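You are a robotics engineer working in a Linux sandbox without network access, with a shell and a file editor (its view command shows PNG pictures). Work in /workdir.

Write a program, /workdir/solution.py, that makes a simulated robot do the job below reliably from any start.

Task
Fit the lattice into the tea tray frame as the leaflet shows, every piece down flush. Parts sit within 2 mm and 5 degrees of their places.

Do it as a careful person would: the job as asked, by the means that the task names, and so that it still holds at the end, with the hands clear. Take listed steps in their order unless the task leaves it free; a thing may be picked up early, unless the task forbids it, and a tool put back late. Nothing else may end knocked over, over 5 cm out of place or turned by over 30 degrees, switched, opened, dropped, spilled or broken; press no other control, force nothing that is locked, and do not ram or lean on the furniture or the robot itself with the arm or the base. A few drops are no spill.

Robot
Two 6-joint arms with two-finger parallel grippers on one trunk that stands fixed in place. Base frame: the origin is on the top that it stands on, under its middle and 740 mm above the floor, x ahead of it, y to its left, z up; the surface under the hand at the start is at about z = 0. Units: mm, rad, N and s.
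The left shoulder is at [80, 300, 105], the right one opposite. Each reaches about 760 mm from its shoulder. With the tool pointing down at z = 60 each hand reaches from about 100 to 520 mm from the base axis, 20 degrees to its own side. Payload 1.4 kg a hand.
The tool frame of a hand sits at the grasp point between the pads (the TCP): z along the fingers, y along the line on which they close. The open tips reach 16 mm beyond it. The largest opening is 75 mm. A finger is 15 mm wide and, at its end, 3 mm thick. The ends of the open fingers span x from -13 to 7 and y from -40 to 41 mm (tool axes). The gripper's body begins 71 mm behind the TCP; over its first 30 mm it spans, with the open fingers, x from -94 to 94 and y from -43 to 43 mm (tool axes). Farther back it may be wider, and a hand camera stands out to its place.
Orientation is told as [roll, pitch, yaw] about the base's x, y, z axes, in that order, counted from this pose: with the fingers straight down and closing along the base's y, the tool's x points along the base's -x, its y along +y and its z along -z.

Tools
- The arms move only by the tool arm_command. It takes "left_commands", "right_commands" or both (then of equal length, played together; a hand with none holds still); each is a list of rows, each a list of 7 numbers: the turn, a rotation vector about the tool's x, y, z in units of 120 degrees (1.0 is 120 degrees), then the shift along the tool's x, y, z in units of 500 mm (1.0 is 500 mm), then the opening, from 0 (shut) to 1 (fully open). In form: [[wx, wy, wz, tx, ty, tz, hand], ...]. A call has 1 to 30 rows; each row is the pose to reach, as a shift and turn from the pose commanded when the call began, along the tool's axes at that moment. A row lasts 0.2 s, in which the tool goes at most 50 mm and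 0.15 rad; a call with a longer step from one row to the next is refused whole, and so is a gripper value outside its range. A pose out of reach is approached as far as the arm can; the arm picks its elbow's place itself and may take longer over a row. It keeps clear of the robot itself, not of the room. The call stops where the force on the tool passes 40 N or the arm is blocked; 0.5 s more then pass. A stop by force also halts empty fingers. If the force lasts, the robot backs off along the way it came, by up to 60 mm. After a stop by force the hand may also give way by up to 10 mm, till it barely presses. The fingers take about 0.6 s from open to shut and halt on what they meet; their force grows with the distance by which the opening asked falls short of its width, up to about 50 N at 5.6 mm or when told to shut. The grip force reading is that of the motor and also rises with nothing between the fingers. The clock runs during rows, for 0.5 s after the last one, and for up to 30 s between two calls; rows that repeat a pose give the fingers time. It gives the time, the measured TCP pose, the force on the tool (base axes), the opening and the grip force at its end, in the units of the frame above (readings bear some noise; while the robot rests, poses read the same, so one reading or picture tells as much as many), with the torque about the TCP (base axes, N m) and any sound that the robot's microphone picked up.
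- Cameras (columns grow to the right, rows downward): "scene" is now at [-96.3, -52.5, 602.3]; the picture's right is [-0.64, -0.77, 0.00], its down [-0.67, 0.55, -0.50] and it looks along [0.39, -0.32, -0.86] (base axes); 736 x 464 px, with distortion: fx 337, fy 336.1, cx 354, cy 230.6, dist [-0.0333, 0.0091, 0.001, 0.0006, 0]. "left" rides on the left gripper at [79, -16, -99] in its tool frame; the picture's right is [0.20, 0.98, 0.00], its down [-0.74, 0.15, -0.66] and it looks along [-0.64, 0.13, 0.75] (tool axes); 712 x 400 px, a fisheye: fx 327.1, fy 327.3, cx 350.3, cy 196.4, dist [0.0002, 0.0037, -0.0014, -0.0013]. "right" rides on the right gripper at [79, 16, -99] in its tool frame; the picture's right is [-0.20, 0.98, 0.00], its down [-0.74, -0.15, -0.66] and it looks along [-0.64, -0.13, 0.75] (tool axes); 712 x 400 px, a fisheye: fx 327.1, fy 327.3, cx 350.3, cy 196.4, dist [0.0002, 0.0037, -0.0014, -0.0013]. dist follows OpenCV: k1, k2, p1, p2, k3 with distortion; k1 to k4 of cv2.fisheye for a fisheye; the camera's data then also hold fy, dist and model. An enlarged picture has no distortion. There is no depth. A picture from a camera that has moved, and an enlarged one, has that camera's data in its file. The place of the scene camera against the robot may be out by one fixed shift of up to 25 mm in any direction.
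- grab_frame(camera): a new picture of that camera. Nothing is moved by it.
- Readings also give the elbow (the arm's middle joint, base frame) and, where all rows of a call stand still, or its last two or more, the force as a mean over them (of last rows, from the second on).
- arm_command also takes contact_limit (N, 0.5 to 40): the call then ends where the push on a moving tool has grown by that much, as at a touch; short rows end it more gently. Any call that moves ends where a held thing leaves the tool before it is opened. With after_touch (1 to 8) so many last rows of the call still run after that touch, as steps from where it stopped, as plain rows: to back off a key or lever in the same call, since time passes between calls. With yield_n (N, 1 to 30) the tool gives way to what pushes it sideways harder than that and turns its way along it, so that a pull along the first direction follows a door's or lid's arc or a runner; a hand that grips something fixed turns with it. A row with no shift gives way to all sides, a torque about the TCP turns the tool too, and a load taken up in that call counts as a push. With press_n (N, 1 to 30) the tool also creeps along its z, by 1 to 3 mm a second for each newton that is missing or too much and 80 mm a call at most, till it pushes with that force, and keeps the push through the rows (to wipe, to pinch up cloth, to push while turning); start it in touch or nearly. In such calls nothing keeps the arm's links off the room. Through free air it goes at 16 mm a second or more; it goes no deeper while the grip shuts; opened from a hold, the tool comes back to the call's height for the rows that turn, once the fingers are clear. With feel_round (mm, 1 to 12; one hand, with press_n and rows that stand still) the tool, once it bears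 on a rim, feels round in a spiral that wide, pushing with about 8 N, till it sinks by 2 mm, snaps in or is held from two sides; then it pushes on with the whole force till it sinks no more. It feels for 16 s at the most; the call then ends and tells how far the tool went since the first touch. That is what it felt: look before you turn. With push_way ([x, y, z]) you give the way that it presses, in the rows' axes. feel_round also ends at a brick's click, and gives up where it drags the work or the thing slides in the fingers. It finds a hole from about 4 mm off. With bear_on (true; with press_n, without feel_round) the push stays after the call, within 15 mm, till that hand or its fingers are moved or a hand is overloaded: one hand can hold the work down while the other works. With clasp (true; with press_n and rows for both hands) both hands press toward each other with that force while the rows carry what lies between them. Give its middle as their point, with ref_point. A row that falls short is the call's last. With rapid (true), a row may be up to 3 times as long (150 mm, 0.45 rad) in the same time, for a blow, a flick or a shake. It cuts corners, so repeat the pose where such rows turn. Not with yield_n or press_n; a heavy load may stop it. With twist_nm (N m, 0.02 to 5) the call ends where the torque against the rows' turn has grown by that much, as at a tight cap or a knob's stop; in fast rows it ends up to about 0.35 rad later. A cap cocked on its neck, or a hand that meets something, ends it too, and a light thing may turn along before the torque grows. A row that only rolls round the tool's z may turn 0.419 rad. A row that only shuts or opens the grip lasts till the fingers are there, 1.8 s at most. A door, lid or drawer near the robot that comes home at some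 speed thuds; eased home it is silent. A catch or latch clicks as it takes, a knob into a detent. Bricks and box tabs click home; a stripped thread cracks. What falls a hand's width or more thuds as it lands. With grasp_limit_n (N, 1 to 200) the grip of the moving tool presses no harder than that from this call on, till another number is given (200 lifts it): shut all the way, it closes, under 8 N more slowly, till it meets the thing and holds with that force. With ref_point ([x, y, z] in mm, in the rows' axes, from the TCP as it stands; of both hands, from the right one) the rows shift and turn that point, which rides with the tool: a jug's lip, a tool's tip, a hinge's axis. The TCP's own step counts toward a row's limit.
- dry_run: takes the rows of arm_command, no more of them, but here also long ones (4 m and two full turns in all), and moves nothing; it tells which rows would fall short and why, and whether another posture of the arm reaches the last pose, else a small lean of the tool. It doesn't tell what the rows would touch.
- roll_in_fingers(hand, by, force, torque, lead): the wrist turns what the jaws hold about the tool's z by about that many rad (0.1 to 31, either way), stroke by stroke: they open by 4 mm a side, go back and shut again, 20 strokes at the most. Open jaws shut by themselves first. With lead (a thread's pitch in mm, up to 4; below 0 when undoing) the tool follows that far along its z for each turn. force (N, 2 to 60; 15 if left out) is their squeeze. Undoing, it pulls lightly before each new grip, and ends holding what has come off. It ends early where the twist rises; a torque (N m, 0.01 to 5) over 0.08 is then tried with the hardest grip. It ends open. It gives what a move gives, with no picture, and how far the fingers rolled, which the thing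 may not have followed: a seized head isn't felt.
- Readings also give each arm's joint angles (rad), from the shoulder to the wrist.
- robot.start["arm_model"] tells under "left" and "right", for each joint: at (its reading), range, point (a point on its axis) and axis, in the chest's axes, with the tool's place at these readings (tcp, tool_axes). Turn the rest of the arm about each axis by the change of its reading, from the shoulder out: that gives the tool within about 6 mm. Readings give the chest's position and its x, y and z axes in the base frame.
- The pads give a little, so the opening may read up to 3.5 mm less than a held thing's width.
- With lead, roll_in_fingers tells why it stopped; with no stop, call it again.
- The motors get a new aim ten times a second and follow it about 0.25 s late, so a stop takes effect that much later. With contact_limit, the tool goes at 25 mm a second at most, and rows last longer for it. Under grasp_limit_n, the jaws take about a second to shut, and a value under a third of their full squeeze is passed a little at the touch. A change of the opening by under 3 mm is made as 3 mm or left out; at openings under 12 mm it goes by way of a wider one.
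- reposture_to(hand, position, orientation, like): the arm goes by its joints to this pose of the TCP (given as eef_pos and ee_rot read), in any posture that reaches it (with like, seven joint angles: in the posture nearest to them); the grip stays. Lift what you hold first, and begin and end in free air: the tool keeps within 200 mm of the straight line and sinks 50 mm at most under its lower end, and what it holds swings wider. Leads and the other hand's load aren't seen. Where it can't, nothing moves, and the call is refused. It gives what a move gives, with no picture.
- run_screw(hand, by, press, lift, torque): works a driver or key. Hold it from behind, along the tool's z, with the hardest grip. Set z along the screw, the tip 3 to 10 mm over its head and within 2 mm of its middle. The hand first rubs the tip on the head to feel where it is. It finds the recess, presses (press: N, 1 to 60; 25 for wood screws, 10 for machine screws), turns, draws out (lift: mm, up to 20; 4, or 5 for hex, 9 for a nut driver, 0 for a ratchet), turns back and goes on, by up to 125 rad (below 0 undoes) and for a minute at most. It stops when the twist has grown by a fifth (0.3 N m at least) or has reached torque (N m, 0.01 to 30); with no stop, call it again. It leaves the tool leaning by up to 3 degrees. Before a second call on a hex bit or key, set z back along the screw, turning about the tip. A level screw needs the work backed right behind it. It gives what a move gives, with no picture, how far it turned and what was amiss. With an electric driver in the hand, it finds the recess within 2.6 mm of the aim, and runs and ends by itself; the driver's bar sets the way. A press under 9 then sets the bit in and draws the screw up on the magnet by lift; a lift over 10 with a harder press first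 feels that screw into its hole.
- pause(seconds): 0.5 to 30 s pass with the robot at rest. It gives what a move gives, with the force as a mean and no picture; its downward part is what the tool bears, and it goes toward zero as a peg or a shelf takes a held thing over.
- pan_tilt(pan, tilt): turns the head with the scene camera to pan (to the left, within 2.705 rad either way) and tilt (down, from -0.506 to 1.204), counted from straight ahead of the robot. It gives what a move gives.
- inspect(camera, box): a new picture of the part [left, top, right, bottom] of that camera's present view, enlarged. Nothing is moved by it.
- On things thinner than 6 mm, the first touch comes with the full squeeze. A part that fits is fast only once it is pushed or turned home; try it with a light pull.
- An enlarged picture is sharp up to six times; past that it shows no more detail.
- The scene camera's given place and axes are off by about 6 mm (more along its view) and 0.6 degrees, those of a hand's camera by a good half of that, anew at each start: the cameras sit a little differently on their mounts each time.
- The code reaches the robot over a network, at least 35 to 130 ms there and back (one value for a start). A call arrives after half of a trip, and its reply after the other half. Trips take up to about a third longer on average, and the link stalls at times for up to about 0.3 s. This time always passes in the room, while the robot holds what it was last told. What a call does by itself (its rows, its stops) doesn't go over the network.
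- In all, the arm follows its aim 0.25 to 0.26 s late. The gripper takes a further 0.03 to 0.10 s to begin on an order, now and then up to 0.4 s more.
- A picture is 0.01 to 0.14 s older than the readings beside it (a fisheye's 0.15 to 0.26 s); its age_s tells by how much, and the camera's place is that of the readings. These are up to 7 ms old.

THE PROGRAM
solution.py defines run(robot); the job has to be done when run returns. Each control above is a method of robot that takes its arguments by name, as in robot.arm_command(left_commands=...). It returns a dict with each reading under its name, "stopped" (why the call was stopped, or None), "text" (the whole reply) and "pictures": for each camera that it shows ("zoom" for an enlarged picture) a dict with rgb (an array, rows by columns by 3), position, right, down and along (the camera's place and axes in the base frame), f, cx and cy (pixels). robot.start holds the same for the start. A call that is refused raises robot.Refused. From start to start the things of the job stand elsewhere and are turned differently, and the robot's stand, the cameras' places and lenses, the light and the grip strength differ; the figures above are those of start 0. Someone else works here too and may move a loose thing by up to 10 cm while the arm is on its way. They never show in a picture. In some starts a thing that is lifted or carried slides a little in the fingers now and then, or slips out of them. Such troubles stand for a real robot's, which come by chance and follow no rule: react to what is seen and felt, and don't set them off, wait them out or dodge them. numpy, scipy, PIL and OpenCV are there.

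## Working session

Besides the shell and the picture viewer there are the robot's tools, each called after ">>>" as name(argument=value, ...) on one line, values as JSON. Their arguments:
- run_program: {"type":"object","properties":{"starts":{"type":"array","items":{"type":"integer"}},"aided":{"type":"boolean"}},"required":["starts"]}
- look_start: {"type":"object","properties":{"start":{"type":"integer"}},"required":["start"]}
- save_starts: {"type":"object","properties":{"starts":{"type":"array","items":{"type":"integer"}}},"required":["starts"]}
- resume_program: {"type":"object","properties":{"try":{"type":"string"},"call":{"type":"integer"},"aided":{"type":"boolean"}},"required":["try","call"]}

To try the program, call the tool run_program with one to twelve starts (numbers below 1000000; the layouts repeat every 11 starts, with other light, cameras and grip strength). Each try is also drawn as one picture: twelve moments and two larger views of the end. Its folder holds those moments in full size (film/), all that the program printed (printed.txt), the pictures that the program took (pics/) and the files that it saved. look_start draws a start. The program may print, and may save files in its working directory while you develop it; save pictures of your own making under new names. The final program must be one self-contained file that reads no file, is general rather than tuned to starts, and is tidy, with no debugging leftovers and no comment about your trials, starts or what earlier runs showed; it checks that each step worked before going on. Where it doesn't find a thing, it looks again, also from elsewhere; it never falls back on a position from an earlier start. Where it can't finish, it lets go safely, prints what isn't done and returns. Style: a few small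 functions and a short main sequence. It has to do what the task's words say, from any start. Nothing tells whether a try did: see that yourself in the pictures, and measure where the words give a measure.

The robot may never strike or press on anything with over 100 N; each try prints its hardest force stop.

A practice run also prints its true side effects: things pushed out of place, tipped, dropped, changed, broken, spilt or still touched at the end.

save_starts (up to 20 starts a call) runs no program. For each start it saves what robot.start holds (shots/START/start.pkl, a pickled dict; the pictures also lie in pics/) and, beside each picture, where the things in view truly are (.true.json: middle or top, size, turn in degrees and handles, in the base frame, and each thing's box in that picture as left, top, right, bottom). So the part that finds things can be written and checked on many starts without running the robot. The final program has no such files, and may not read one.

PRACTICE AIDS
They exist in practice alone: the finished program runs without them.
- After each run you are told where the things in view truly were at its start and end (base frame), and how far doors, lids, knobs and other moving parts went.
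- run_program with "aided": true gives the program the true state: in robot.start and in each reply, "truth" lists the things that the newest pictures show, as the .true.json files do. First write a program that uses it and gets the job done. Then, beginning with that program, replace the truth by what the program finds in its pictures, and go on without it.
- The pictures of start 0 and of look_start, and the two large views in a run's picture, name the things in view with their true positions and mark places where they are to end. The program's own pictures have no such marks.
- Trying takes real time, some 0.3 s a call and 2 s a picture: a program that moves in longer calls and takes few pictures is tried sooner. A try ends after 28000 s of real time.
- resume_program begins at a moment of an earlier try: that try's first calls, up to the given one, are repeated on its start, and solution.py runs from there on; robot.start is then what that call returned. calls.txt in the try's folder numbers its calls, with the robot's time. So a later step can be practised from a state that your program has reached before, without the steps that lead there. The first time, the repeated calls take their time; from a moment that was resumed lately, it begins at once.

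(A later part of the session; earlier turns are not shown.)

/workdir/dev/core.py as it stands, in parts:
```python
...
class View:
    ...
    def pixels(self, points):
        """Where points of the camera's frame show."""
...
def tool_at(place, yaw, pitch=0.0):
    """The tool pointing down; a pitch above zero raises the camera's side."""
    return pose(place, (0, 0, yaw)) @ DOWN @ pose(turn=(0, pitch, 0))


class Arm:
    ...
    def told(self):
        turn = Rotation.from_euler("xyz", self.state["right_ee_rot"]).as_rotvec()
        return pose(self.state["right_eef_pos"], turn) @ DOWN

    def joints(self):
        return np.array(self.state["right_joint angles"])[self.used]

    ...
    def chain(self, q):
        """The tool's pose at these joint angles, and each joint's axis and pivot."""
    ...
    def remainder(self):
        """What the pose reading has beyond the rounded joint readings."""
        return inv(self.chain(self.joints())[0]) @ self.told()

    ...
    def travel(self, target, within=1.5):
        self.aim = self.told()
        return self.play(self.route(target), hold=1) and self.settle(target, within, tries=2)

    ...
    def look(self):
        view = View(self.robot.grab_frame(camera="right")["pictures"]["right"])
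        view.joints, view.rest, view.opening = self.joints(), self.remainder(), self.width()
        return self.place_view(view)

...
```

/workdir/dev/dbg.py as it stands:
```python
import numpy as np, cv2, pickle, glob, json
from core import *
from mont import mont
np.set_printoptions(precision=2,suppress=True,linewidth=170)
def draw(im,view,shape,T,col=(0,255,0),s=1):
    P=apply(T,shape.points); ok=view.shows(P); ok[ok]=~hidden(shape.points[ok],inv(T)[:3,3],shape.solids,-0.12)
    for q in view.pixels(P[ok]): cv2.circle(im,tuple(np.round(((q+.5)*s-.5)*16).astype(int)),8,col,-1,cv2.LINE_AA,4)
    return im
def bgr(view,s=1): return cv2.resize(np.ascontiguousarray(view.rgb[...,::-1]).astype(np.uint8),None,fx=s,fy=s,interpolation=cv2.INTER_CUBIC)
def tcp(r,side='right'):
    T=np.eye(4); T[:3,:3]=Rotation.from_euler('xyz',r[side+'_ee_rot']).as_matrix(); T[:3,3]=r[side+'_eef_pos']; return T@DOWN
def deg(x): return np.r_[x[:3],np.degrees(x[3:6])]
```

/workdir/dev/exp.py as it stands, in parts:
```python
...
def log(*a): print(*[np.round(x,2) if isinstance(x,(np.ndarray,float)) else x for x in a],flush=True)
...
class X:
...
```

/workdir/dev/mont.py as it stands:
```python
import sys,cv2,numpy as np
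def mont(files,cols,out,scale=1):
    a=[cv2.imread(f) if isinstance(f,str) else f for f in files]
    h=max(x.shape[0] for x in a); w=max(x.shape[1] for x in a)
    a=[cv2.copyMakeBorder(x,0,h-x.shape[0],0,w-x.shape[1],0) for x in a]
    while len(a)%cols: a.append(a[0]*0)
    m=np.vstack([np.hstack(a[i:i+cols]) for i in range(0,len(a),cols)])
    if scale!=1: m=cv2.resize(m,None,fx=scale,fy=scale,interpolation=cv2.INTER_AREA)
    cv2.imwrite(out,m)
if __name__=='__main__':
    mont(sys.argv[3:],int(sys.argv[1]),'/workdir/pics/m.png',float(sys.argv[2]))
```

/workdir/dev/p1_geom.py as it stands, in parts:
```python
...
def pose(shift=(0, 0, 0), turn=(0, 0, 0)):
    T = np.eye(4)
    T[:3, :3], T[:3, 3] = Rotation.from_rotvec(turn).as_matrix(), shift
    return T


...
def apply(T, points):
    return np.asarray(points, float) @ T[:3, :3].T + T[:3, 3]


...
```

```bash
cd /workdir; cat runs/010_start3/out.txt | cut -c1-210; ls runs/010_start3 runs/010_start3/film; cat shots/3/*scene.true.json 2>/dev/null | head -c 1500; ls shots/3 shots/3/*
```

```text
cal 7 4 [ 322.03 -296.04   32.  ] [ 0.14 -0.32  0.96 -1.56 -0.31  3.53  0.77 -0.57  1.68  0.02] [ 2.18 -1.59 -1.91]
hover maple 0 0.62 [ 0.65 -0.7   0.39  0.64  0.02  0.12]
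w 8.0 57.8
grasp [ 26.03   0.72 -14.46   0.06  -0.22   0.07]
align 1 err [ 1.13  0.8  24.77 -0.15  0.56  0.27] held [ 26.16   0.12 -14.49  -0.17   0.27   0.09] sh 0.87 1.0 fr [ 322.4  -296.93   32.2 ] F [0.3, 0.2, -0.7]
align 2 err [-0.03  0.31 20.61 -0.25  0.1   0.22] held [ 26.23   0.11 -14.67  -0.27   0.35   0.09] sh 0.85 1.0 fr [ 322.21 -296.78   32.05] F [1.0, -0.1, 0.6]
down10 3 err [-0.29  0.05 11.04 -0.21  0.09  0.06] held [ 26.19   0.1  -14.57  -0.27   0.38   0.05] sh 0.9 1.0 fr [ 322.2  -296.87   32.1 ] F [-0.7, 0.4, 0.0]
down0 4 err [-0.49 -0.08  1.07  0.01  0.06  0.05] held [ 26.13   0.05 -14.4   -0.17   0.34   0.01] sh 0.89 1.0 fr [ 322.34 -296.71   32.12] F [0.2, 0.6, 0.7]
t 30.66
hover maple 5 0.62 [ 0.67 -0.35  0.75  0.69 -0.07  0.18]
w 8.0 57.6
grasp [ 25.9    0.56 -14.03   0.27  -0.29   0.08]
align 6 err [ 0.13  0.31 24.99 -0.17  0.26 -0.07] held [ 26.1    0.04 -13.76  -0.49  -0.05  -0.09] sh 0.85 1.0 fr [ 322.36 -296.82   32.06] F [1.5, 0.5, -0.2]
align 7 err [-0.14  0.55 20.85  0.08  0.08 -0.03] held [ 25.89   0.09 -13.59  -0.69   0.13  -0.07] sh 0.83 1.0 fr [ 322.41 -296.63   31.95] F [-1.4, 0.3, -0.4]
align 8 err [-0.08 -0.97 21.48 -0.09  0.15  0.01] held [ 25.9    0.1  -13.68  -0.74   0.22  -0.05] sh 0.85 1.0 fr [ 322.31 -296.46   32.17] F [-1.7, -0.2, -0.6]
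align 9 err [ 0.66  1.76 19.56  0.15 -0.08  0.06] held [ 25.91   0.08 -13.7   -0.73   0.24  -0.06] sh 0.85 1.0 fr [ 322.53 -296.74   32.17] F [1.5, 0.4, 0.5]
down10 10 err [-1.36 -2.25 18.21 -0.65  0.23  0.06] held [ 25.84   0.08 -13.59  -0.68   0.33  -0.07] sh 0.85 1.0 fr [ 322.5  -296.53   31.84] F [1.0, 0.2, 4.5]
wiggle 11 err [-1.62 -2.76 18.12 -0.76  0.33 -0.3 ] held [ 25.83   0.1  -13.66  -0.6    0.39  -0.04] sh 0.87 1.0 fr [ 322.32 -296.28   32.01] F [-1.4, 0.0, 2.8]
down0 12 err [-1.61 -2.83 17.95 -1.23  0.37 -0.32] held [ 25.89   0.09 -13.75  -0.52   0.41  -0.04] sh 0.87 1.0 fr [ 322.68 -296.21   31.47] F [-0.9, 0.6, 12.5]
wiggle 13 err [-1.59 -2.85 18.02 -0.95  0.38 -0.37] held [ 25.86   0.09 -13.75  -0.54   0.43  -0.03] sh 0.88 1.0 fr [ 322.41 -296.44   32.05] F [-0.3, 0.6, 2.0]
down0 14 err [-1.59 -2.97 17.89 -1.17  0.43 -0.35] held [ 25.9    0.1  -13.81  -0.52   0.45  -0.02] sh 0.88 1.0 fr [ 322.66 -296.31   31.36] F [0.6, -0.4, 12.5]
t 62.85
hover maple 15 0.62 [ 0.28 -0.19 -0.01  0.87 -0.01 -0.16]
w 8.0 57.7
grasp [ 25.43  -0.14 -15.5   -0.18  -0.01   0.14]
align 16 err [ 0.68  0.52 24.89 -0.    0.23  0.17] held [ 26.19   0.02 -15.4   -0.39   0.25  -0.07] sh 0.85 0.86 fr [ 322.62 -296.92   31.92] F [0.3, 0.1, 0.7]
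align 17 err [-0.99  0.32 20.43  0.04  0.12 -0.03] held [ 26.08   0.02 -15.4   -0.62   0.41  -0.07] sh 0.89 0.86 fr [ 322.53 -295.94   32.06] F [-1.1, 0.2, 0.2]
align 18 err [ 0.14  0.45 20.28  0.01 -0.06  0.01] held [ 26.09  -0.   -15.36  -0.67   0.4   -0.06] sh 0.88 0.86 fr [ 322.64 -295.94   31.83] F [2.4, 0.6, 0.3]
down10 19 err [-0.08 -1.26 17.86 -0.47  0.21  0.07] held [ 25.91   0.02 -15.17  -0.65   0.62  -0.07] sh 0.88 0.87 fr [ 322.82 -296.38   31.6 ] F [1.6, 1.0, 8.2]
wiggle 20 err [-0.25 -1.34 17.76 -0.69  0.27  0.02] held [ 25.96   0.04 -15.2   -0.5    0.5    0.02] sh 0.89 0.87 fr [ 322.76 -296.51   31.86] F [-1.2, -0.3, 5.3]
down0 21 err [-0.29 -1.41 17.66 -1.13  0.25  0.01] held [ 25.98   0.06 -15.19  -0.45   0.43   0.02] sh 0.89 0.87 fr [ 323.07 -296.29   31.23] F [-2.4, 0.9, 16.4]
wiggle 22 err [-1.35 -1.52 17.76 -0.73  0.32  0.03] held [ 25.95   0.07 -15.14  -0.41   0.38   0.03] sh 0.89 0.87 fr [ 322.82 -295.77   31.61] F [-1.7, -0.4, 5.4]
down0 23 err [-1.41 -1.67 17.76 -0.79  0.34  0.01] held [ 25.95   0.07 -15.07  -0.43   0.32   0.04] sh 0.9 0.86 fr [ 323.13 -295.71   31.2 ] F [-0.3, 1.0, 16.5]
t 97.64
hover padauk 24 0.74 [ 0.53  0.37 -0.09 -0.31 -0.29 -0.04]
w 8.0 57.8
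grasp [ 25.32   0.08 -14.27   0.26  -0.12   0.05]
align 25 err [ 0.66  0.49 24.72  0.26  1.04  0.5 ] held [ 26.08   0.2  -13.98   0.15   0.56   0.24] sh 0.84 0.82 fr [ 322.88 -295.7    31.77] F [-0.9, -0.4, -0.8]
align 26 err [ 0.41  0.15 20.58  0.01  0.25 -0.17] held [ 26.14   0.23 -13.98   0.19   0.55   0.24] sh 0.8 0.83 fr [ 322.99 -295.64   31.85] F [2.0, 0.5, 1.4]
down10 27 err [ 0.2   0.2  20.19  0.11 -0.33 -0.18] held [ 25.94   0.24 -14.07   0.21   0.53   0.23] sh 0.82 0.83 fr [ 323.24 -295.51   31.47] F [3.6, -0.2, 8.3]
wiggle 28 err [ 0.    0.37 20.33 -0.34 -0.45 -0.12] held [ 25.74   0.2  -14.1    0.2    0.47   0.17] sh 0.8 0.82 fr [ 323.18 -296.12   31.64] F [0.8, 1.4, 4.1]
down0 29 err [-0.11  0.34 19.78 -0.31 -1.24  0.07] held [ 25.73   0.12 -14.18   0.1    0.21   0.09] sh 0.78 0.83 fr [ 323.2  -296.12   31.  ] F [2.5, 0.6, 16.3]
wiggle 30 err [ 0.    0.34 20.08 -0.25 -0.64 -0.  ] held [ 25.79   0.08 -14.19   0.05   0.13   0.06] sh 0.84 0.82 fr [ 323.31 -295.97   31.72] F [1.4, -0.2, 4.3]
down0 31 err [-0.18  0.34 19.54 -0.2  -1.19  0.11] held [ 25.72   0.07 -14.28  -0.     0.05   0.02] sh 0.84 0.82 fr [ 323.33 -296.     31.13] F [1.7, 0.4, 14.6]
t 127.12
hover padauk 32 0.75 [ 0.83  0.37 -0.16 -0.24 -0.31  0.05]
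w 8.0 58.3
grasp [ 24.27  -0.62 -14.05  -0.19  -0.18   0.03]
align 33 err [ 1.44  0.49 26.57  0.2   0.23 -0.08] held [ 24.7   -0.   -13.97  -0.08   0.1    0.04] sh 0.84 0.72 fr [ 323.15 -296.12   31.85] F [-3.0, -0.5, 2.5]
align 34 err [ 1.15  0.6  26.65  0.04 -0.68 -0.12] held [ 24.63   0.02 -13.94  -0.15   0.22   0.03] sh 0.84 0.73 fr [ 323.14 -296.7    31.54] F [0.9, -0.4, 10.1]
align 35 err [ 0.99  0.52 26.52 -0.03 -0.5  -0.01] held [ 24.54   0.01 -13.9   -0.18   0.31   0.01] sh 0.82 0.74 fr [ 323.12 -296.81   31.11] F [-1.3, 0.7, 17.2]
align 36 err [ 1.14  0.36 26.25  0.21 -0.6   0.02] held [ 25.12   0.03 -13.61  -0.02   0.33  -0.1 ] sh 0.88 0.73 fr [ 322.71 -297.21   30.18] F [1.0, 0.9, 23.7]
down10 37 err [-1.57 -0.05 13.1   0.1   0.04 -0.46] held [ 24.21  -0.09 -13.84  -0.1   -0.32  -0.59] sh 0.69 0.72 fr [ 323.18 -297.32   31.03] F [2.7, 0.6, 20.5]
down0 38 err [-1.93 -0.36 12.95  0.08 -0.43 -0.59] held [ 23.78  -0.26 -13.97  -0.13  -0.66  -0.71] sh 0.7 0.72 fr [ 320.98 -297.45   27.56] F [0.3, 0.7, 26.5]
wiggle 39 err [-2.22 -0.47 12.28 -0.03  0.23 -0.54] held [ 23.78  -0.3  -14.17  -0.29  -0.96  -0.77] sh 0.73 0.72 fr [ 322.55 -296.85   30.42] F [1.6, 0.2, 24.1]
down0 40 err [-2.21 -0.54 12.09 -0.15 -0.01 -0.58] held [ 23.74  -0.37 -14.31  -0.42  -1.22  -0.8 ] sh 0.73 0.73 fr [ 321.06 -297.1    27.96] F [0.0, 0.2, 26.7]
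t 161.61
hover padauk 41 0.83 [ 0.83  0.78  0.39 -0.24 -0.03 -0.06]
w 8.0 57.8
grasp [ 25.51  -0.47 -12.96   0.17   0.05   0.02]
align 42 err [-1.29 -0.35 21.21 -0.14  1.1  -0.35] held [ 25.84   0.19 -13.05   0.06   0.2    0.1 ] sh 0.87 0.64 fr [ 321.83 -295.7    32.  ] F [2.8, -0.7, -0.3]
align 43 err [-0.85 -0.13 21.3   0.1  -0.01  0.07] held [ 25.77   0.19 -13.21   0.17   0.05   0.14] sh 0.84 0.64 fr [ 322.53 -296.01   32.03] F [0.7, -0.4, -0.9]
align 44 err [-0.44 -0.32 20.96  0.26 -0.18  0.08] held [ 25.83   0.16 -13.35   0.24  -0.14   0.14] sh 0.89 0.6 fr [ 322.49 -295.84   32.07] F [-1.2, -1.0, -0.4]
down10 45 err [-0.24 -0.37 17.57  0.23 -0.49  0.  ] held [ 25.93   0.12 -13.4    0.25  -0.25   0.12] sh 0.89 0.57 fr [ 322.77 -295.44   31.69] F [1.1, -0.6, 7.0]
wiggle 46 err [ 0.36 -0.26 17.45 -0.31 -0.18  0.16] held [ 26.     0.1  -13.47   0.33  -0.37   0.12] sh 0.89 0.59 fr [ 322.74 -295.86   32.01] F [0.4, 0.0, 2.5]
down0 47 err [ 0.62 -0.29 17.14 -0.39 -0.98  0.15] held [ 26.09   0.09 -13.49   0.36  -0.49   0.11] sh 0.9 0.59 fr [ 322.88 -295.41   31.45] F [-1.0, -0.4, 10.6]
wiggle 48 err [ 0.46 -0.27 17.58 -0.66 -0.36  0.04] held [ 25.89   0.07 -13.46   0.31  -0.45   0.06] sh 0.88 0.6 fr [ 323.04 -295.65   32.16] F [-0.7, -0.5, 2.4]
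down0 49 err [ 0.48 -0.32 17.02 -0.71 -0.56  0.04] held [ 25.9    0.05 -13.48   0.29  -0.45   0.03] sh 0.88 0.61 fr [ 323.   -296.92   31.32] F [3.1, 0.6, 12.3]
t 193.8
hover walnut 50 0.79 [ 0.76 -0.32  0.3  -0.75 -0.    0.03]
w 8.0 58.2
grasp [  0.49   0.94 -13.29   0.22  -0.2   -0.02]
align 51 err [-0.36 -0.38 24.68  0.16 -0.18  0.03] held [  0.12   0.06 -13.12   0.15  -0.13  -0.01] sh 0.75 0.56 fr [ 322.76 -296.44   32.04] F [0.1, 0.9, 0.7]
align 52 err [ 0.13  0.   20.67  0.16 -0.16 -0.05] held [  0.15   0.05 -13.17   0.2   -0.18  -0.01] sh 0.68 0.55 fr [ 322.94 -296.62   32.02] F [-1.7, 0.5, -0.2]
down10 53 err [-0.21 -0.25 10.77  0.21 -0.37 -0.12] held [  0.13   0.02 -13.24   0.3   -0.41   0.  ] sh 0.5 0.51 fr [ 322.74 -296.27   31.75] F [-0.8, 0.1, 1.3]
down0 54 err [-3.25 -0.41  0.35  0.17 -0.19 -0.13] held [ -2.89  -0.13 -13.66   0.45  -0.46  -0.01] sh 0.22 0.5 fr [ 322.9  -295.99   31.81] F [0.3, 0.1, 1.5]
t 210.7
hover walnut 55 0.69 [ 0.29 -0.08  0.05 -0.64  0.06  0.37]
w 8.0 57.9
grasp [ -1.33  -0.16 -14.9   -0.27   0.29  -0.07]
align 56 err [ 2.18  0.57 25.59  0.07  0.4   0.29] held [ -0.38   0.19 -14.44   0.11   0.79   0.11] sh 0.7 0.55 fr [ 322.17 -297.81   32.08] F [0.6, 0.7, 1.1]
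align 57 err [-0.15  0.28 20.24  0.23  0.18 -0.1 ] held [ -0.38   0.21 -14.34   0.18   0.77   0.17] sh 0.62 0.56 fr [ 322.21 -297.37   32.41] F [1.3, 0.5, 0.5]
down10 58 err [ 1.42 -0.12 13.32 -0.17  0.26 -0.23] held [  0.81   0.21 -14.23   0.08   1.16   0.05] sh 0.53 0.55 fr [ 322.26 -297.46   31.95] F [0.9, 0.1, 0.9]
down0 59 err [ 3.86  0.63  2.18 -0.22  0.44 -0.18] held [  3.69   0.82 -13.77   0.09   1.52  -0.1 ] sh 0.29 0.51 fr [ 321.93 -297.63   31.97] F [0.6, 0.7, 0.4]
t 227.7
hover walnut 60 0.57 [ 0.27  0.27  0.26 -0.62 -0.    0.08]
w 8.0 58.0
grasp [  0.06   0.06 -15.07  -0.01  -0.06  -0.07]
align 61 err [-0.2  -1.04 24.32 -0.15  0.46 -0.28] held [  0.2    0.19 -14.92   0.28   0.21   0.04] sh 0.6 0.44 fr [ 322.12 -297.3    32.01] F [-0.7, 0.3, -1.4]
align 62 err [-0.14 -0.26 21.02 -0.01 -0.01 -0.04] held [  0.09   0.19 -14.77   0.35   0.04   0.09] sh 0.62 0.44 fr [ 322.19 -296.94   31.85] F [0.7, -1.0, 1.1]
down10 63 err [ 1.29 -0.49 12.32  0.33  0.27  0.05] held [  1.8    0.25 -14.25   0.51   0.41   0.17] sh 0.52 0.43 fr [ 322.16 -297.18   31.92] F [-0.7, 0.1, 0.3]
down0 64 err [ 0.95  0.38  1.73  1.35  1.27 -0.16] held [  2.68   0.82 -14.41   0.51   0.31   0.04] sh 0.29 0.35 fr [ 322.35 -296.95   34.96] F [0.0, 0.6, 1.0]
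t 244.11
hover walnut 65 0.66 [ 0.23  0.24 -0.14 -0.14 -0.02 -0.27]
w 8.0 58.0
grasp [ -0.29   0.85 -15.35   0.32  -0.09   0.51]
align 66 err [ 2.56  1.83 26.14 -0.94 -0.15  0.33] held [  0.44  -0.04 -15.08  -0.16   0.02   0.05] sh 0.51 0.34 fr [ 322.16 -298.68   35.26] F [0.0, 0.2, 0.0]
align 67 err [-1.22  0.01 21.48 -0.85  0.49  0.2 ] held [ -0.22   0.13 -15.38  -0.45  -0.01   0.05] sh 0.51 0.34 fr [ 321.98 -298.48   34.77] F [-0.5, 0.5, 1.2]
align 68 err [ 1.2   0.34 19.24  0.36 -0.29  0.08] held [  0.29   0.07 -14.91  -0.58   0.23   0.13] sh 0.64 0.34 fr [ 322.22 -299.33   36.26] F [-0.6, -0.7, -1.2]
align 69 err [-0.5   0.8  18.78  0.71  0.02 -0.1 ] held [ -0.68   0.24 -15.67  -0.53   0.04   0.03] sh 0.49 0.35 fr [ 322.35 -299.68   37.17] F [-0.2, 0.1, -0.7]
down10 70 err [ 1.19 -1.54 13.97 -0.91 -0.23 -0.22] held [  0.4    0.15 -15.    -0.65   0.37   0.22] sh 0.54 0.34 fr [ 322.37 -299.13   36.85] F [0.5, -0.1, 0.0]
down0 71 err [ 1.15 -1.33 10.54 -1.02 -0.71  0.26] held [  0.43   0.19 -14.93  -0.68   0.16   0.32] sh 0.48 0.35 fr [ 322.66 -299.65   36.43] F [2.6, 0.0, 6.5]
wiggle 72 err [ 1.05 -1.9  10.59 -0.54 -0.33  0.09] held [  0.35   0.22 -14.95  -0.53   0.3    0.36] sh 0.58 0.34 fr [ 322.4  -299.92   36.82] F [0.8, 0.6, 1.9]
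down0 73 err [ 0.92 -1.77 10.75 -0.67 -0.44  0.11] held [  0.49   0.21 -14.96  -0.55   0.04   0.41] sh 0.52 0.34 fr [ 322.45 -300.17   36.48] F [3.4, -0.6, 6.5]
t 272.87
runs/010_start3:
calls.txt
d000.jpg
d001.jpg
d002.jpg
d003.jpg
d004.jpg
d005.jpg
d006.jpg
d007.jpg
d008.jpg
d009.jpg
d010.jpg
d011.jpg
d012.jpg
d013.jpg
d014.jpg
d015.jpg
d016.jpg
d017.jpg
d018.jpg
d019.jpg
d020.jpg
d021.jpg
d022.jpg
d023.jpg
d024.jpg
d025.jpg
d026.jpg
d027.jpg
d028.jpg
d029.jpg
d030.jpg
d031.jpg
d032.jpg
d033.jpg
d034.jpg
d035.jpg
d036.jpg
d037.jpg
d038.jpg
d039.jpg
d040.jpg
d041.jpg
d042.jpg
d043.jpg
d044.jpg
d045.jpg
d046.jpg
d047.jpg
d048.jpg
d049.jpg
d050.jpg
d051.jpg
d052.jpg
d053.jpg
d054.jpg
d055.jpg
d056.jpg
d057.jpg
d058.jpg
d059.jpg
d060.jpg
d061.jpg
d062.jpg
d063.jpg
d064.jpg
d065.jpg
d066.jpg
d067.jpg
d068.jpg
d069.jpg
d070.jpg
d071.jpg
d072.jpg
d073.jpg
d074.jpg
film
film.png
out.txt
pics
printed.txt
solution.py

runs/010_start3/film:
00_0s.png
01_24s.png
02_42s.png
03_65s.png
04_83s.png
05_108s.png
06_129s.png
07_163s.png
08_193s.png
09_246s.png
10_292s.png
11_360s.png
shots/3/start.pkl

shots/3:
pics
start.pkl

shots/3/pics:
000_left.json
000_left.png
000_left.true.json
000_right.json
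000_right.png
000_right.true.json
000_scene.json
000_scene.png
000_scene.true.json
```

View /workdir/start0/pics/000_scene.png

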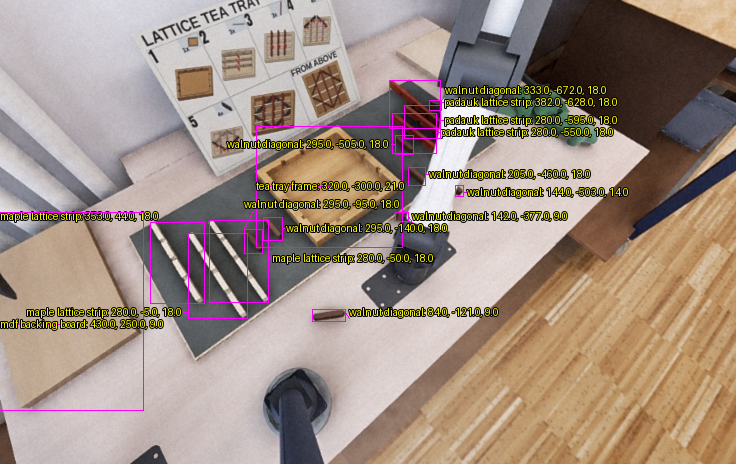

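```bash
cd /workdir; python dev/mont.py 2 0.62 runs/010_start3/d002.jpg runs/010_start3/d004.jpg runs/010_start3/d026.jpg runs/010_start3/d052.jpg runs/010_start3/d054.jpg runs/010_start3/d074.jpg; head -40 runs/010_start3/calls.txt | cut -c1-200
```

```text
1 1.8 s arm_command
2 1.9 s grab_frame
3 5.5 s arm_command
4 5.6 s grab_frame
5 8.5 s arm_command
6 8.7 s grab_frame
7 11.0 s arm_command
8 11.1 s grab_frame
9 14.2 s arm_command
10 14.3 s grab_frame
11 17.2 s arm_command
12 17.3 s grab_frame
13 20.8 s arm_command
14 20.9 s grab_frame
15 24.4 s arm_command
16 27.2 s arm_command
17 28.3 s arm_command
18 29.3 s arm_command
19 29.4 s grab_frame
20 30.5 s arm_command
21 31.5 s arm_command
22 32.5 s arm_command
23 33.9 s arm_command
24 37.2 s arm_command
25 40.4 s arm_command
26 41.4 s arm_command
27 42.4 s arm_command
28 42.5 s grab_frame
29 43.6 s arm_command
30 44.6 s arm_command
31 44.8 s grab_frame
32 46.3 s arm_command
33 46.4 s grab_frame
34 47.9 s arm_command
35 48.0 s grab_frame
36 49.5 s arm_command
37 50.7 s arm_command
38 54.1 s arm_command
39 57.4 s arm_command
40 58.4 s arm_command
```

View /workdir/pics/m.png

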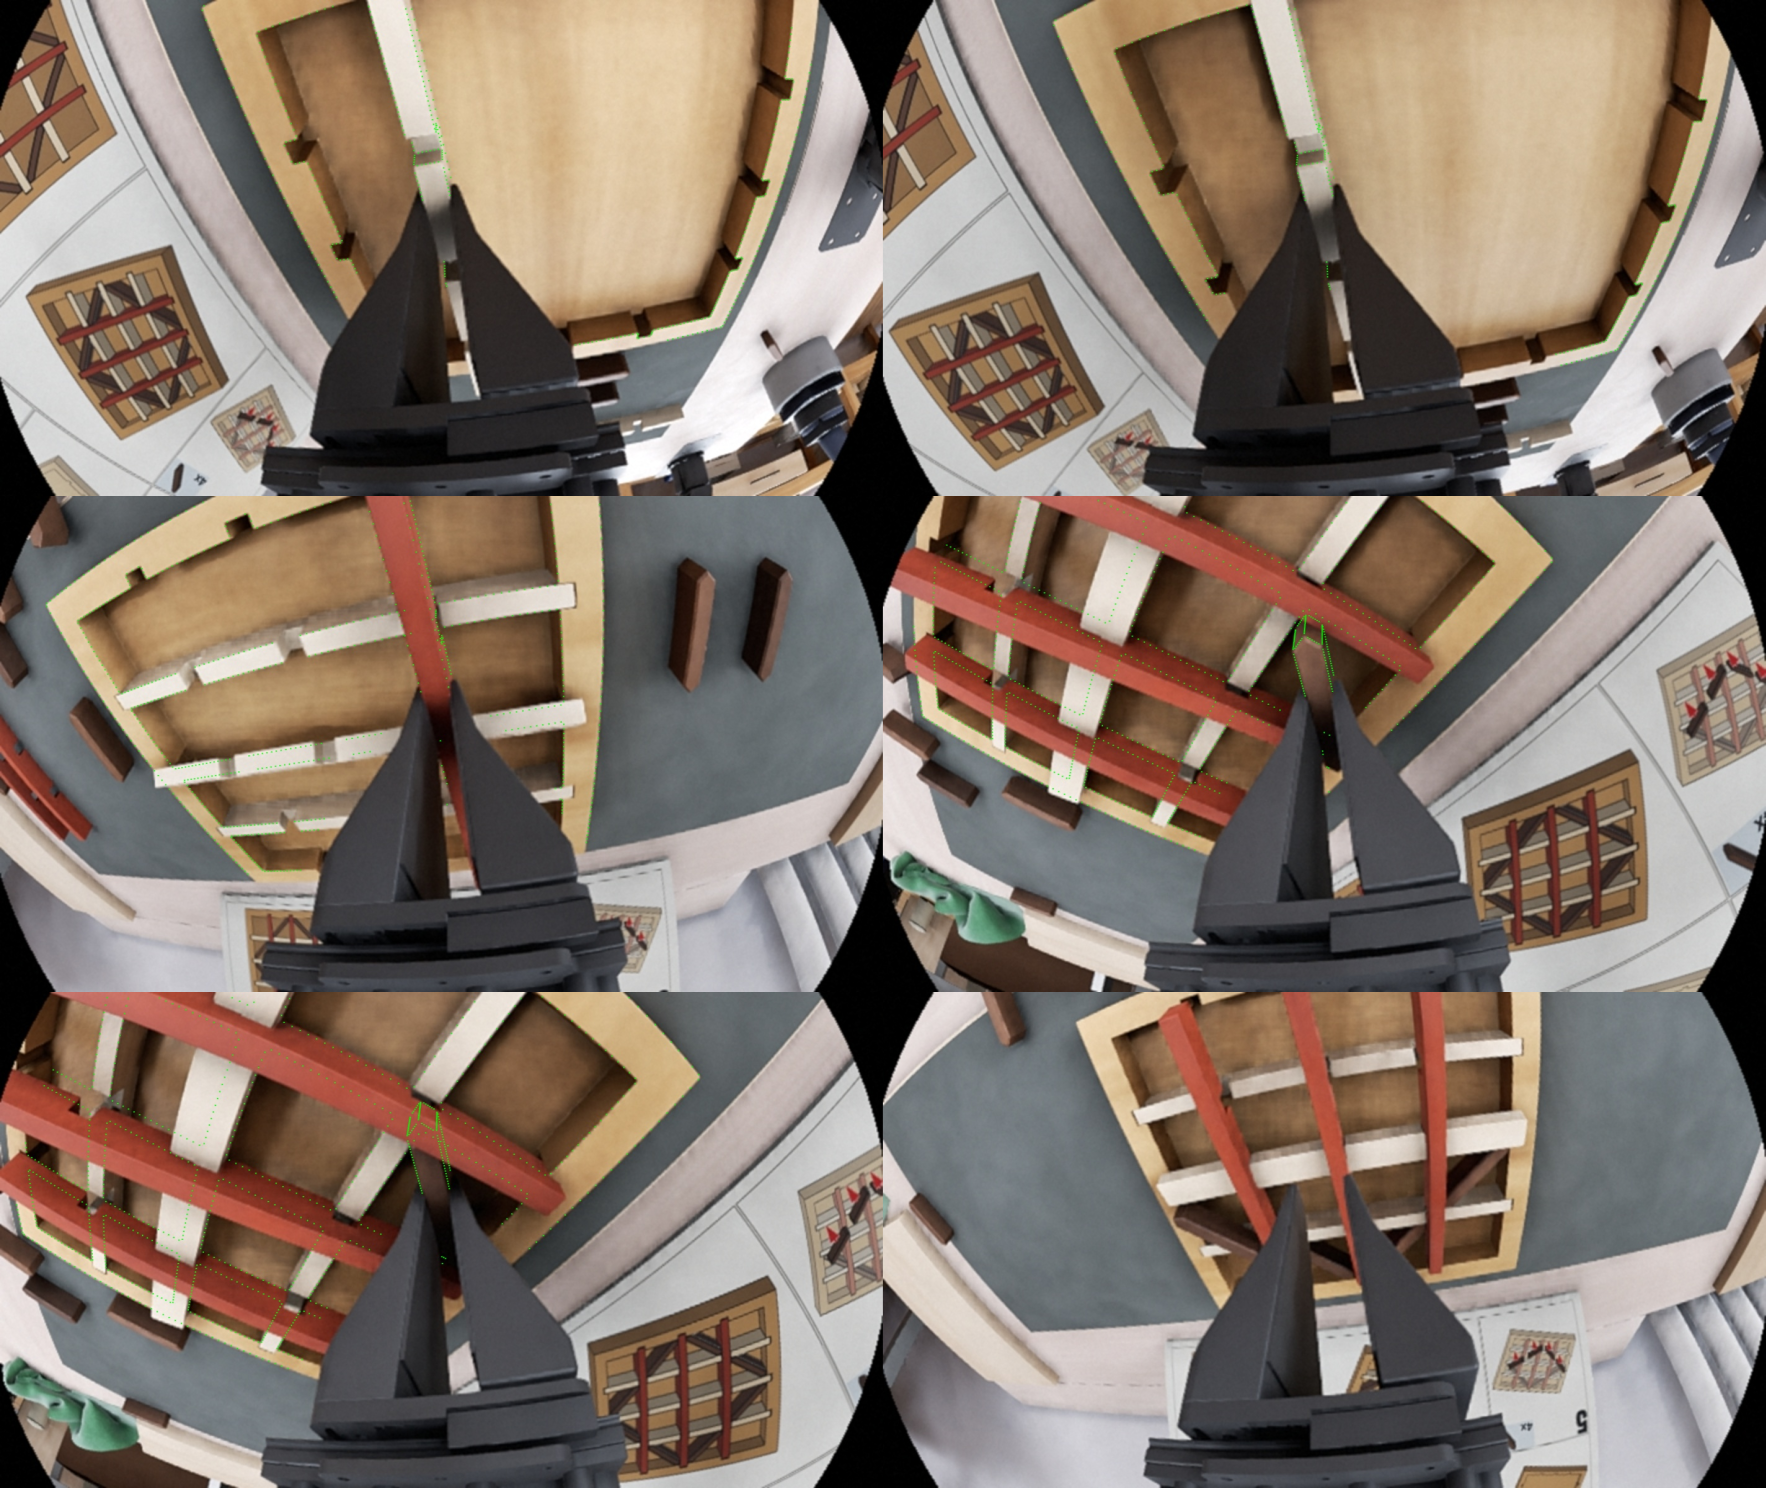

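```bash
cd /workdir; cat > solution.py <<'EOF'
import sys,time; sys.path.insert(0,'/workdir/dev')
from exp import *
def run(robot):
    x=X(robot); a=x.arm; L=[]
    a.travel(tool_at((320,-290,70),-1.57),within=3)
    a.aim=a.told(); q0=a.joints(); rest=a.remainder()
    def go(dqs,tag,hold=0):
        path=[a.chain(q0+d)[0]@rest for d in dqs]; path+=[path[-1]]*hold
        a.state=robot.arm_command(right_commands=a.rows(path)); a.aim=path[-1]
        L.append((tag,dqs[-1],a.joints()-q0,a.told(),a.aim,a.state['t'],a.state['right_force']))
    one=np.ones(6)
    seq=list(range(1,9))+list(range(7,-9,-1))+list(range(-7,1))
    for k in seq: go([one*.002*k],'ramp')
    for k in range(3): go([one*0],'hold',3)
    go([one*.02],'step')
    for k in range(5): go([one*.02],'hold',2)
    go([one*0],'step')
    for k in range(5): go([one*0],'hold',2)
    rng=np.random.default_rng(0)
    for rep in range(2):
        for amp,n,rows in ((.012,8,1),(.012,8,2),(.02,12,1),(.008,12,1)):
            c=rng.normal(size=6)*.004
            go([c+one*amp*(1-k/n)*(-1)**k for k in range(n+1) for _ in range(rows)],f'dg {amp} {n} {rows}')
            go([c],'hold',2)
    pickle.dump((q0,L),open('sys.pkl','wb'))
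EOF
```

```text
(no output)
```

>>> run_program(starts=[3])

```text
start 3: the program ran to its end; ended at 83 s after 64 calls; force stops 0; side effects: none; picture: runs/011_start3/film.png
truly, at the start (base frame, mm): tea tray frame middle [320.0, -300.0, 21.0], turned -90.0 degrees; maple lattice strip middle [360.0, 40.0, 18.0], turned -178.0 degrees; maple lattice strip middle [280.0, -5.0, 18.0], turned 0.0 degrees; maple lattice strip middle [280.0, -50.0, 18.0], turned 0.0 degrees; padauk lattice strip middle [280.0, -550.0, 18.0], turned 0.0 degrees; padauk lattice strip middle [280.0, -595.0, 18.0], turned 0.0 degrees; padauk lattice strip middle [280.0, -640.0, 18.0], turned 0.0 degrees; walnut diagonal middle [91.0, -83.0, 9.0], turned 132.0 degrees; walnut diagonal middle [205.0, -505.0, 18.0], turned 0.0 degrees; walnut diagonal middle [169.0, -469.0, 18.0], turned 179.0 degrees; walnut diagonal middle [295.0, -95.0, 18.0], turned 0.0 degrees; walnut diagonal middle [295.0, -140.0, 18.0], turned 0.0 degrees; walnut diagonal middle [287.0, -684.0, 18.0], turned 12.0 degrees; walnut diagonal middle [295.0, -460.0, 18.0], turned 0.0 degrees; mdf backing board middle [430.0, 250.0, 9.0], turned -90.0 degrees; lattice tray job board middle [320.0, -300.0, 5.0], turned -90.0 degrees
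truly, at the end (base frame, mm): tea tray frame middle [320.0, -300.0, 21.0], turned -90.0 degrees; maple lattice strip middle [360.0, 40.0, 18.0], turned -178.0 degrees; maple lattice strip middle [280.0, -5.0, 18.0], turned 0.0 degrees; maple lattice strip middle [280.0, -50.0, 18.0], turned 0.0 degrees; padauk lattice strip middle [280.0, -550.0, 18.0], turned 0.0 degrees; padauk lattice strip middle [280.0, -595.0, 18.0], turned 0.0 degrees; padauk lattice strip middle [280.0, -640.0, 18.0], turned 0.0 degrees; walnut diagonal middle [91.0, -83.0, 9.0], turned 132.0 degrees; walnut diagonal middle [205.0, -505.0, 18.0], turned 0.0 degrees; walnut diagonal middle [295.0, -95.0, 18.0], turned 0.0 degrees; walnut diagonal middle [295.0, -140.0, 18.0], turned 0.0 degrees; walnut diagonal middle [295.0, -460.0, 18.0], turned 0.0 degrees; lattice tray job board middle [320.0, -300.0, 5.0], turned -90.0 degrees; mdf backing board middle [430.0, 250.0, 9.0], turned -90.0 degrees; lattice tray leaflet middle [609.0, -309.0, 133.0], turned -92.0 degrees
```

```bash
cd /workdir/dev; cat > t7.py <<'EOF'
from dbg import *
q0,L=pickle.load(open('../runs/011_start3/sys.pkl','rb'))
print(q0)
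for tag,c,q,T,A,t,F in L:
    print(f'{tag:14s} {t:5.1f}',np.round(c[0]*1e3,1),np.round((q-c)*1e3).astype(int),np.round((T-A)[:3,3],1))
EOF
python t7.py
```

```text
[-0.13 -0.02  2.06  1.1   1.57  1.44]
ramp             4.7 2.0 [-4  1  3 -4  0  3] [ 0.2 -0.7 -1.2]
ramp             5.5 4.0 [-1  4  1 -1  3  1] [-0.5  0.  -1.7]
ramp             6.3 6.0 [-5  2  3 -5 -1 -1] [ 0.1 -0.9 -1. ]
ramp             7.1 8.0 [-3  6 -1 -1 -1  1] [-0.  -0.3 -1.1]
ramp             8.0 10.0 [-9  4  2 -5 -3 -1] [ 0.2 -1.5 -1.1]
ramp             8.8 12.0 [-9  5  0 -4 -1 -1] [ 0.2 -1.4 -0.9]
ramp             9.6 14.0 [-4  8 -4  1  2  0] [ 0.3 -0.9 -1.3]
ramp            10.4 16.0 [-8  6 -2 -2 -2 -2] [ 1.1 -1.1 -0.8]
ramp            11.2 14.0 [-4  8 -2  0  0  0] [-0.  -0.7 -1.8]
ramp            12.0 12.0 [-4  8  2 -2  2  4] [-0.6 -1.  -2.8]
ramp            12.8 10.0 [-5  9  4 -2  1  1] [-1.3 -0.6 -3.2]
ramp            13.7 8.0 [-5 11  1  0  1  1] [-0.7 -0.6 -2.7]
ramp            14.5 6.0 [-1  8  3 -1  5  3] [-1.2 -0.7 -2.6]
ramp            15.3 4.0 [-4  6  5 -3  3  1] [-1.3 -0.7 -2.7]
ramp            16.1 2.0 [-2  8  7 -2  2  3] [-1.9 -0.1 -3.4]
ramp            16.9 0.0 [-2  3  3 -7  4  4] [-0.1 -0.6 -1.8]
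ramp            17.7 -2.0 [-2  5  5 -4  6  4] [-1.1 -0.7 -2.7]
ramp            18.5 -4.0 [ 0  7  7 -5  6  6] [-1.3  0.1 -3.6]
ramp            19.3 -6.0 [ 2  9  3 -3  4  6] [-0.4  0.  -2.8]
ramp            20.1 -8.0 [ 2  8  5 -3  5  5] [-1.1  0.7 -3. ]
ramp            20.9 -10.0 [ 1 10  5 -3  5  7] [-1.2 -0.1 -3.6]
ramp            21.8 -12.0 [ 1 10  3 -2  5  3] [-1.3  0.4 -3.6]
ramp            22.6 -14.0 [-4 10  2  0  5  2] [-1.1 -1.1 -3.2]
ramp            23.4 -16.0 [ 0  7  4 -4  2  4] [-0.5 -0.2 -2.5]
ramp            24.2 -14.0 [-4  5  4 -6  2  0] [ 0.1 -1.  -1.8]
ramp            25.0 -12.0 [ -4   1  10 -13   0  -2] [-0.2 -0.4 -2.4]
ramp            25.8 -10.0 [-4  3  3 -4  1  7] [ 0.1 -1.1 -1.6]
ramp            26.6 -8.0 [-5  1  3 -6 -1  5] [ 0.8 -0.9 -0.9]
ramp            27.4 -6.0 [-3  4  3 -3  1  6] [ 0.2 -0.7 -1.4]
ramp            28.2 -4.0 [-3  2  4 -7 -1  6] [ 0.5 -0.6 -1.1]
ramp            29.0 -2.0 [-7  3  2 -4  0  6] [ 0.2 -1.5 -1.6]
ramp            29.8 0.0 [-7  1  3 -7 -2  4] [ 0.5 -1.2 -1.2]
hold            31.2 0.0 [-6  1  3 -6 -2  5] [ 0.5 -0.9 -1.3]
hold            32.6 0.0 [-6  1  3 -6 -2  5] [ 0.5 -0.9 -1.3]
hold            34.0 0.0 [-6  1  3 -6 -2  5] [ 0.5 -0.9 -1.3]
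step            34.8 20.0 [-8 -1  3 -6 -4 -2] [ 0.2 -1.2 -0.5]
hold            36.0 20.0 [-8 -1  3 -6 -4 -2] [ 0.3 -0.9 -0.4]
hold            37.2 20.0 [-8 -1  3 -6 -4 -2] [ 0.3 -0.9 -0.5]
hold            38.4 20.0 [-8 -1  3 -6 -4 -2] [ 0.3 -0.9 -0.5]
hold            39.6 20.0 [-8 -1  3 -6 -4 -2] [ 0.3 -0.9 -0.5]
hold            40.8 20.0 [-8 -1  3 -6 -4 -2] [ 0.3 -0.9 -0.5]
step            41.6 0.0 [0 8 7 0 5 9] [-2.2 -0.1 -3.7]
hold            42.8 0.0 [0 7 7 0 5 9] [-2.2 -0.  -3.6]
hold            44.0 0.0 [0 7 7 0 5 9] [-2.1 -0.  -3.6]
hold            45.2 0.0 [0 7 7 0 5 9] [-2.1 -0.  -3.6]
hold            46.4 0.0 [ 0  7  7 -2  5  9] [-2.1 -0.1 -3.6]
hold            47.6 0.0 [ 0  7  7 -2  5  9] [-2.  -0.1 -3.5]
dg 0.012 8 1    50.0 0.5 [-3  8 -3  0  2  4] [ 0.3 -0.5 -1.5]
hold            51.3 0.5 [-3  8 -3  0  2  4] [ 0.3 -0.6 -1.6]
dg 0.012 8 2    55.5 5.2 [-5  8  0 -4 -3 -2] [ 0.2 -1.  -1.8]
hold            56.7 5.2 [-5  8  0 -4 -3 -2] [ 0.2 -0.9 -1.8]
dg 0.02 12 1    59.9 -9.3 [-4  4  2 -4  2  5] [ 0.3 -0.7 -1.3]
hold            61.1 -9.3 [-5  4  2 -4  2  5] [ 0.3 -0.8 -1.4]
dg 0.008 12 1   64.3 1.6 [-2  8  3 -2  1  4] [-0.4 -0.5 -2.5]
hold            65.5 1.6 [-2  8  3 -2  1  4] [-0.4 -0.5 -2.4]
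dg 0.012 8 1    67.9 3.6 [-4  1  5 -5  0  1] [-0.6 -0.6 -1.5]
hold            69.1 3.6 [-4  1  5 -5  0  1] [-0.6 -0.6 -1.5]
dg 0.012 8 2    73.3 -4.0 [-3  9 -2 -2  3  4] [ 0.6 -0.9 -1.6]
hold            74.5 -4.0 [-3  9 -2 -2  3  4] [ 0.6 -0.9 -1.6]
dg 0.02 12 1    77.7 -2.6 [-3  4  4 -5  2  1] [-0.4 -0.7 -1.7]
hold            78.9 -2.6 [-4  4  4 -5  2  1] [-0.4 -1.1 -1.7]
dg 0.008 12 1   82.1 5.4 [-4  5  2 -5  3  1] [-0.  -1.1 -1.8]
hold            83.3 5.4 [-4  5  2 -5  3  1] [-0.  -1.1 -1.8]
```

```bash
cd /workdir; cat > solution.py <<'EOF'
import sys,time; sys.path.insert(0,'/workdir/dev')
from exp import *
def run(robot):
    x=X(robot); a=x.arm; L=[]
    for n,(p,yaw) in enumerate((((400,-300,52),0),((330,-300,52),0))):
        a.travel(tool_at(p,yaw+np.pi*0),within=3) if n==0 else a.travel(tool_at((320,-200,52),1.57),within=3)
        v=a.look(); cv2.imwrite(f'v{n}.png',bgr(v))
        for k,(sx,sy) in enumerate(((100,0),(100,51)) if n==0 else ((0,100),(51,100))):
            px=v.pixels(apply(inv(v.camera),(320+sx,-300+sy,30)))
            r=robot.inspect(camera='right',box=[int(px[0]-45),int(px[1]-45),int(px[0]+45),int(px[1]+45)])
            cv2.imwrite(f'z{n}{k}.png',np.asarray(r['pictures']['zoom']['rgb'])[...,::-1])
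    a.travel(tool_at((320,-290,110),-1.57),within=3)
    def go(d,tag,rows=1,**kw):
        T0=a.told(); a.aim=T0
        path=[pose(np.array(d)*(k+1)/rows)@T0 for k in range(rows)]
        a.state=robot.arm_command(right_commands=a.rows(path),**kw)
        log(tag,np.array(d,float),'got',(a.told()-T0)[:3,3],np.round(six(a.told()@inv(T0))[3:]*1e3))
    for k in range(8): go((0,0,-2),'1row')
    for k in range(8): go((0,0,-2),'5row',5)
    for k in range(6): go((0,0,-4),'8row',8)
    go((0,0,50),'up',2); go((0,0,-6),'down')
    for k in range(8): go((0,0,-2),'cl',1,contact_limit=20)
    for k in range(8): go((.5,0,0),'x')
    for k in range(8): go((0,.5,0),'y')
    for k in range(8): go((0,.15,0),'y')
EOF
```

```text
(no output)
```

>>> run_program(starts=[3])

```text
start 3: the program ran to its end; ended at 82 s after 69 calls; force stops 0; side effects: none; picture: runs/012_start3/film.png
truly, at the start (base frame, mm): tea tray frame middle [320.0, -300.0, 21.0], turned -90.0 degrees; maple lattice strip middle [360.0, 40.0, 18.0], turned -178.0 degrees; maple lattice strip middle [280.0, -5.0, 18.0], turned 0.0 degrees; maple lattice strip middle [280.0, -50.0, 18.0], turned 0.0 degrees; padauk lattice strip middle [280.0, -550.0, 18.0], turned 0.0 degrees; padauk lattice strip middle [280.0, -595.0, 18.0], turned 0.0 degrees; padauk lattice strip middle [280.0, -640.0, 18.0], turned 0.0 degrees; walnut diagonal middle [91.0, -83.0, 9.0], turned 132.0 degrees; walnut diagonal middle [205.0, -505.0, 18.0], turned 0.0 degrees; walnut diagonal middle [169.0, -469.0, 18.0], turned 179.0 degrees; walnut diagonal middle [295.0, -95.0, 18.0], turned 0.0 degrees; walnut diagonal middle [295.0, -140.0, 18.0], turned 0.0 degrees; walnut diagonal middle [287.0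, -684.0, 18.0], turned 12.0 degrees; walnut diagonal middle [295.0, -460.0, 18.0], turned 0.0 degrees; mdf backing board middle [430.0, 250.0, 9.0], turned -90.0 degrees; lattice tray job board middle [320.0, -300.0, 5.0], turned -90.0 degrees
truly, at the end (base frame, mm): tea tray frame middle [320.0, -300.0, 21.0], turned -90.0 degrees; maple lattice strip middle [360.0, 40.0, 18.0], turned -178.0 degrees; maple lattice strip middle [280.0, -5.0, 18.0], turned 0.0 degrees; maple lattice strip middle [280.0, -50.0, 18.0], turned 0.0 degrees; padauk lattice strip middle [280.0, -550.0, 18.0], turned 0.0 degrees; padauk lattice strip middle [280.0, -595.0, 18.0], turned 0.0 degrees; padauk lattice strip middle [280.0, -640.0, 18.0], turned 0.0 degrees; walnut diagonal middle [91.0, -83.0, 9.0], turned 132.0 degrees; walnut diagonal middle [205.0, -505.0, 18.0], turned 0.0 degrees; walnut diagonal middle [295.0, -95.0, 18.0], turned 0.0 degrees; walnut diagonal middle [295.0, -140.0, 18.0], turned 0.0 degrees; walnut diagonal middle [295.0, -460.0, 18.0], turned 0.0 degrees; lattice tray job board middle [320.0, -300.0, 5.0], turned -90.0 degrees; mdf backing board middle [430.0, 250.0, 9.0], turned -90.0 degrees; lattice tray leaflet middle [609.0, -309.0, 133.0], turned -92.0 degrees
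```

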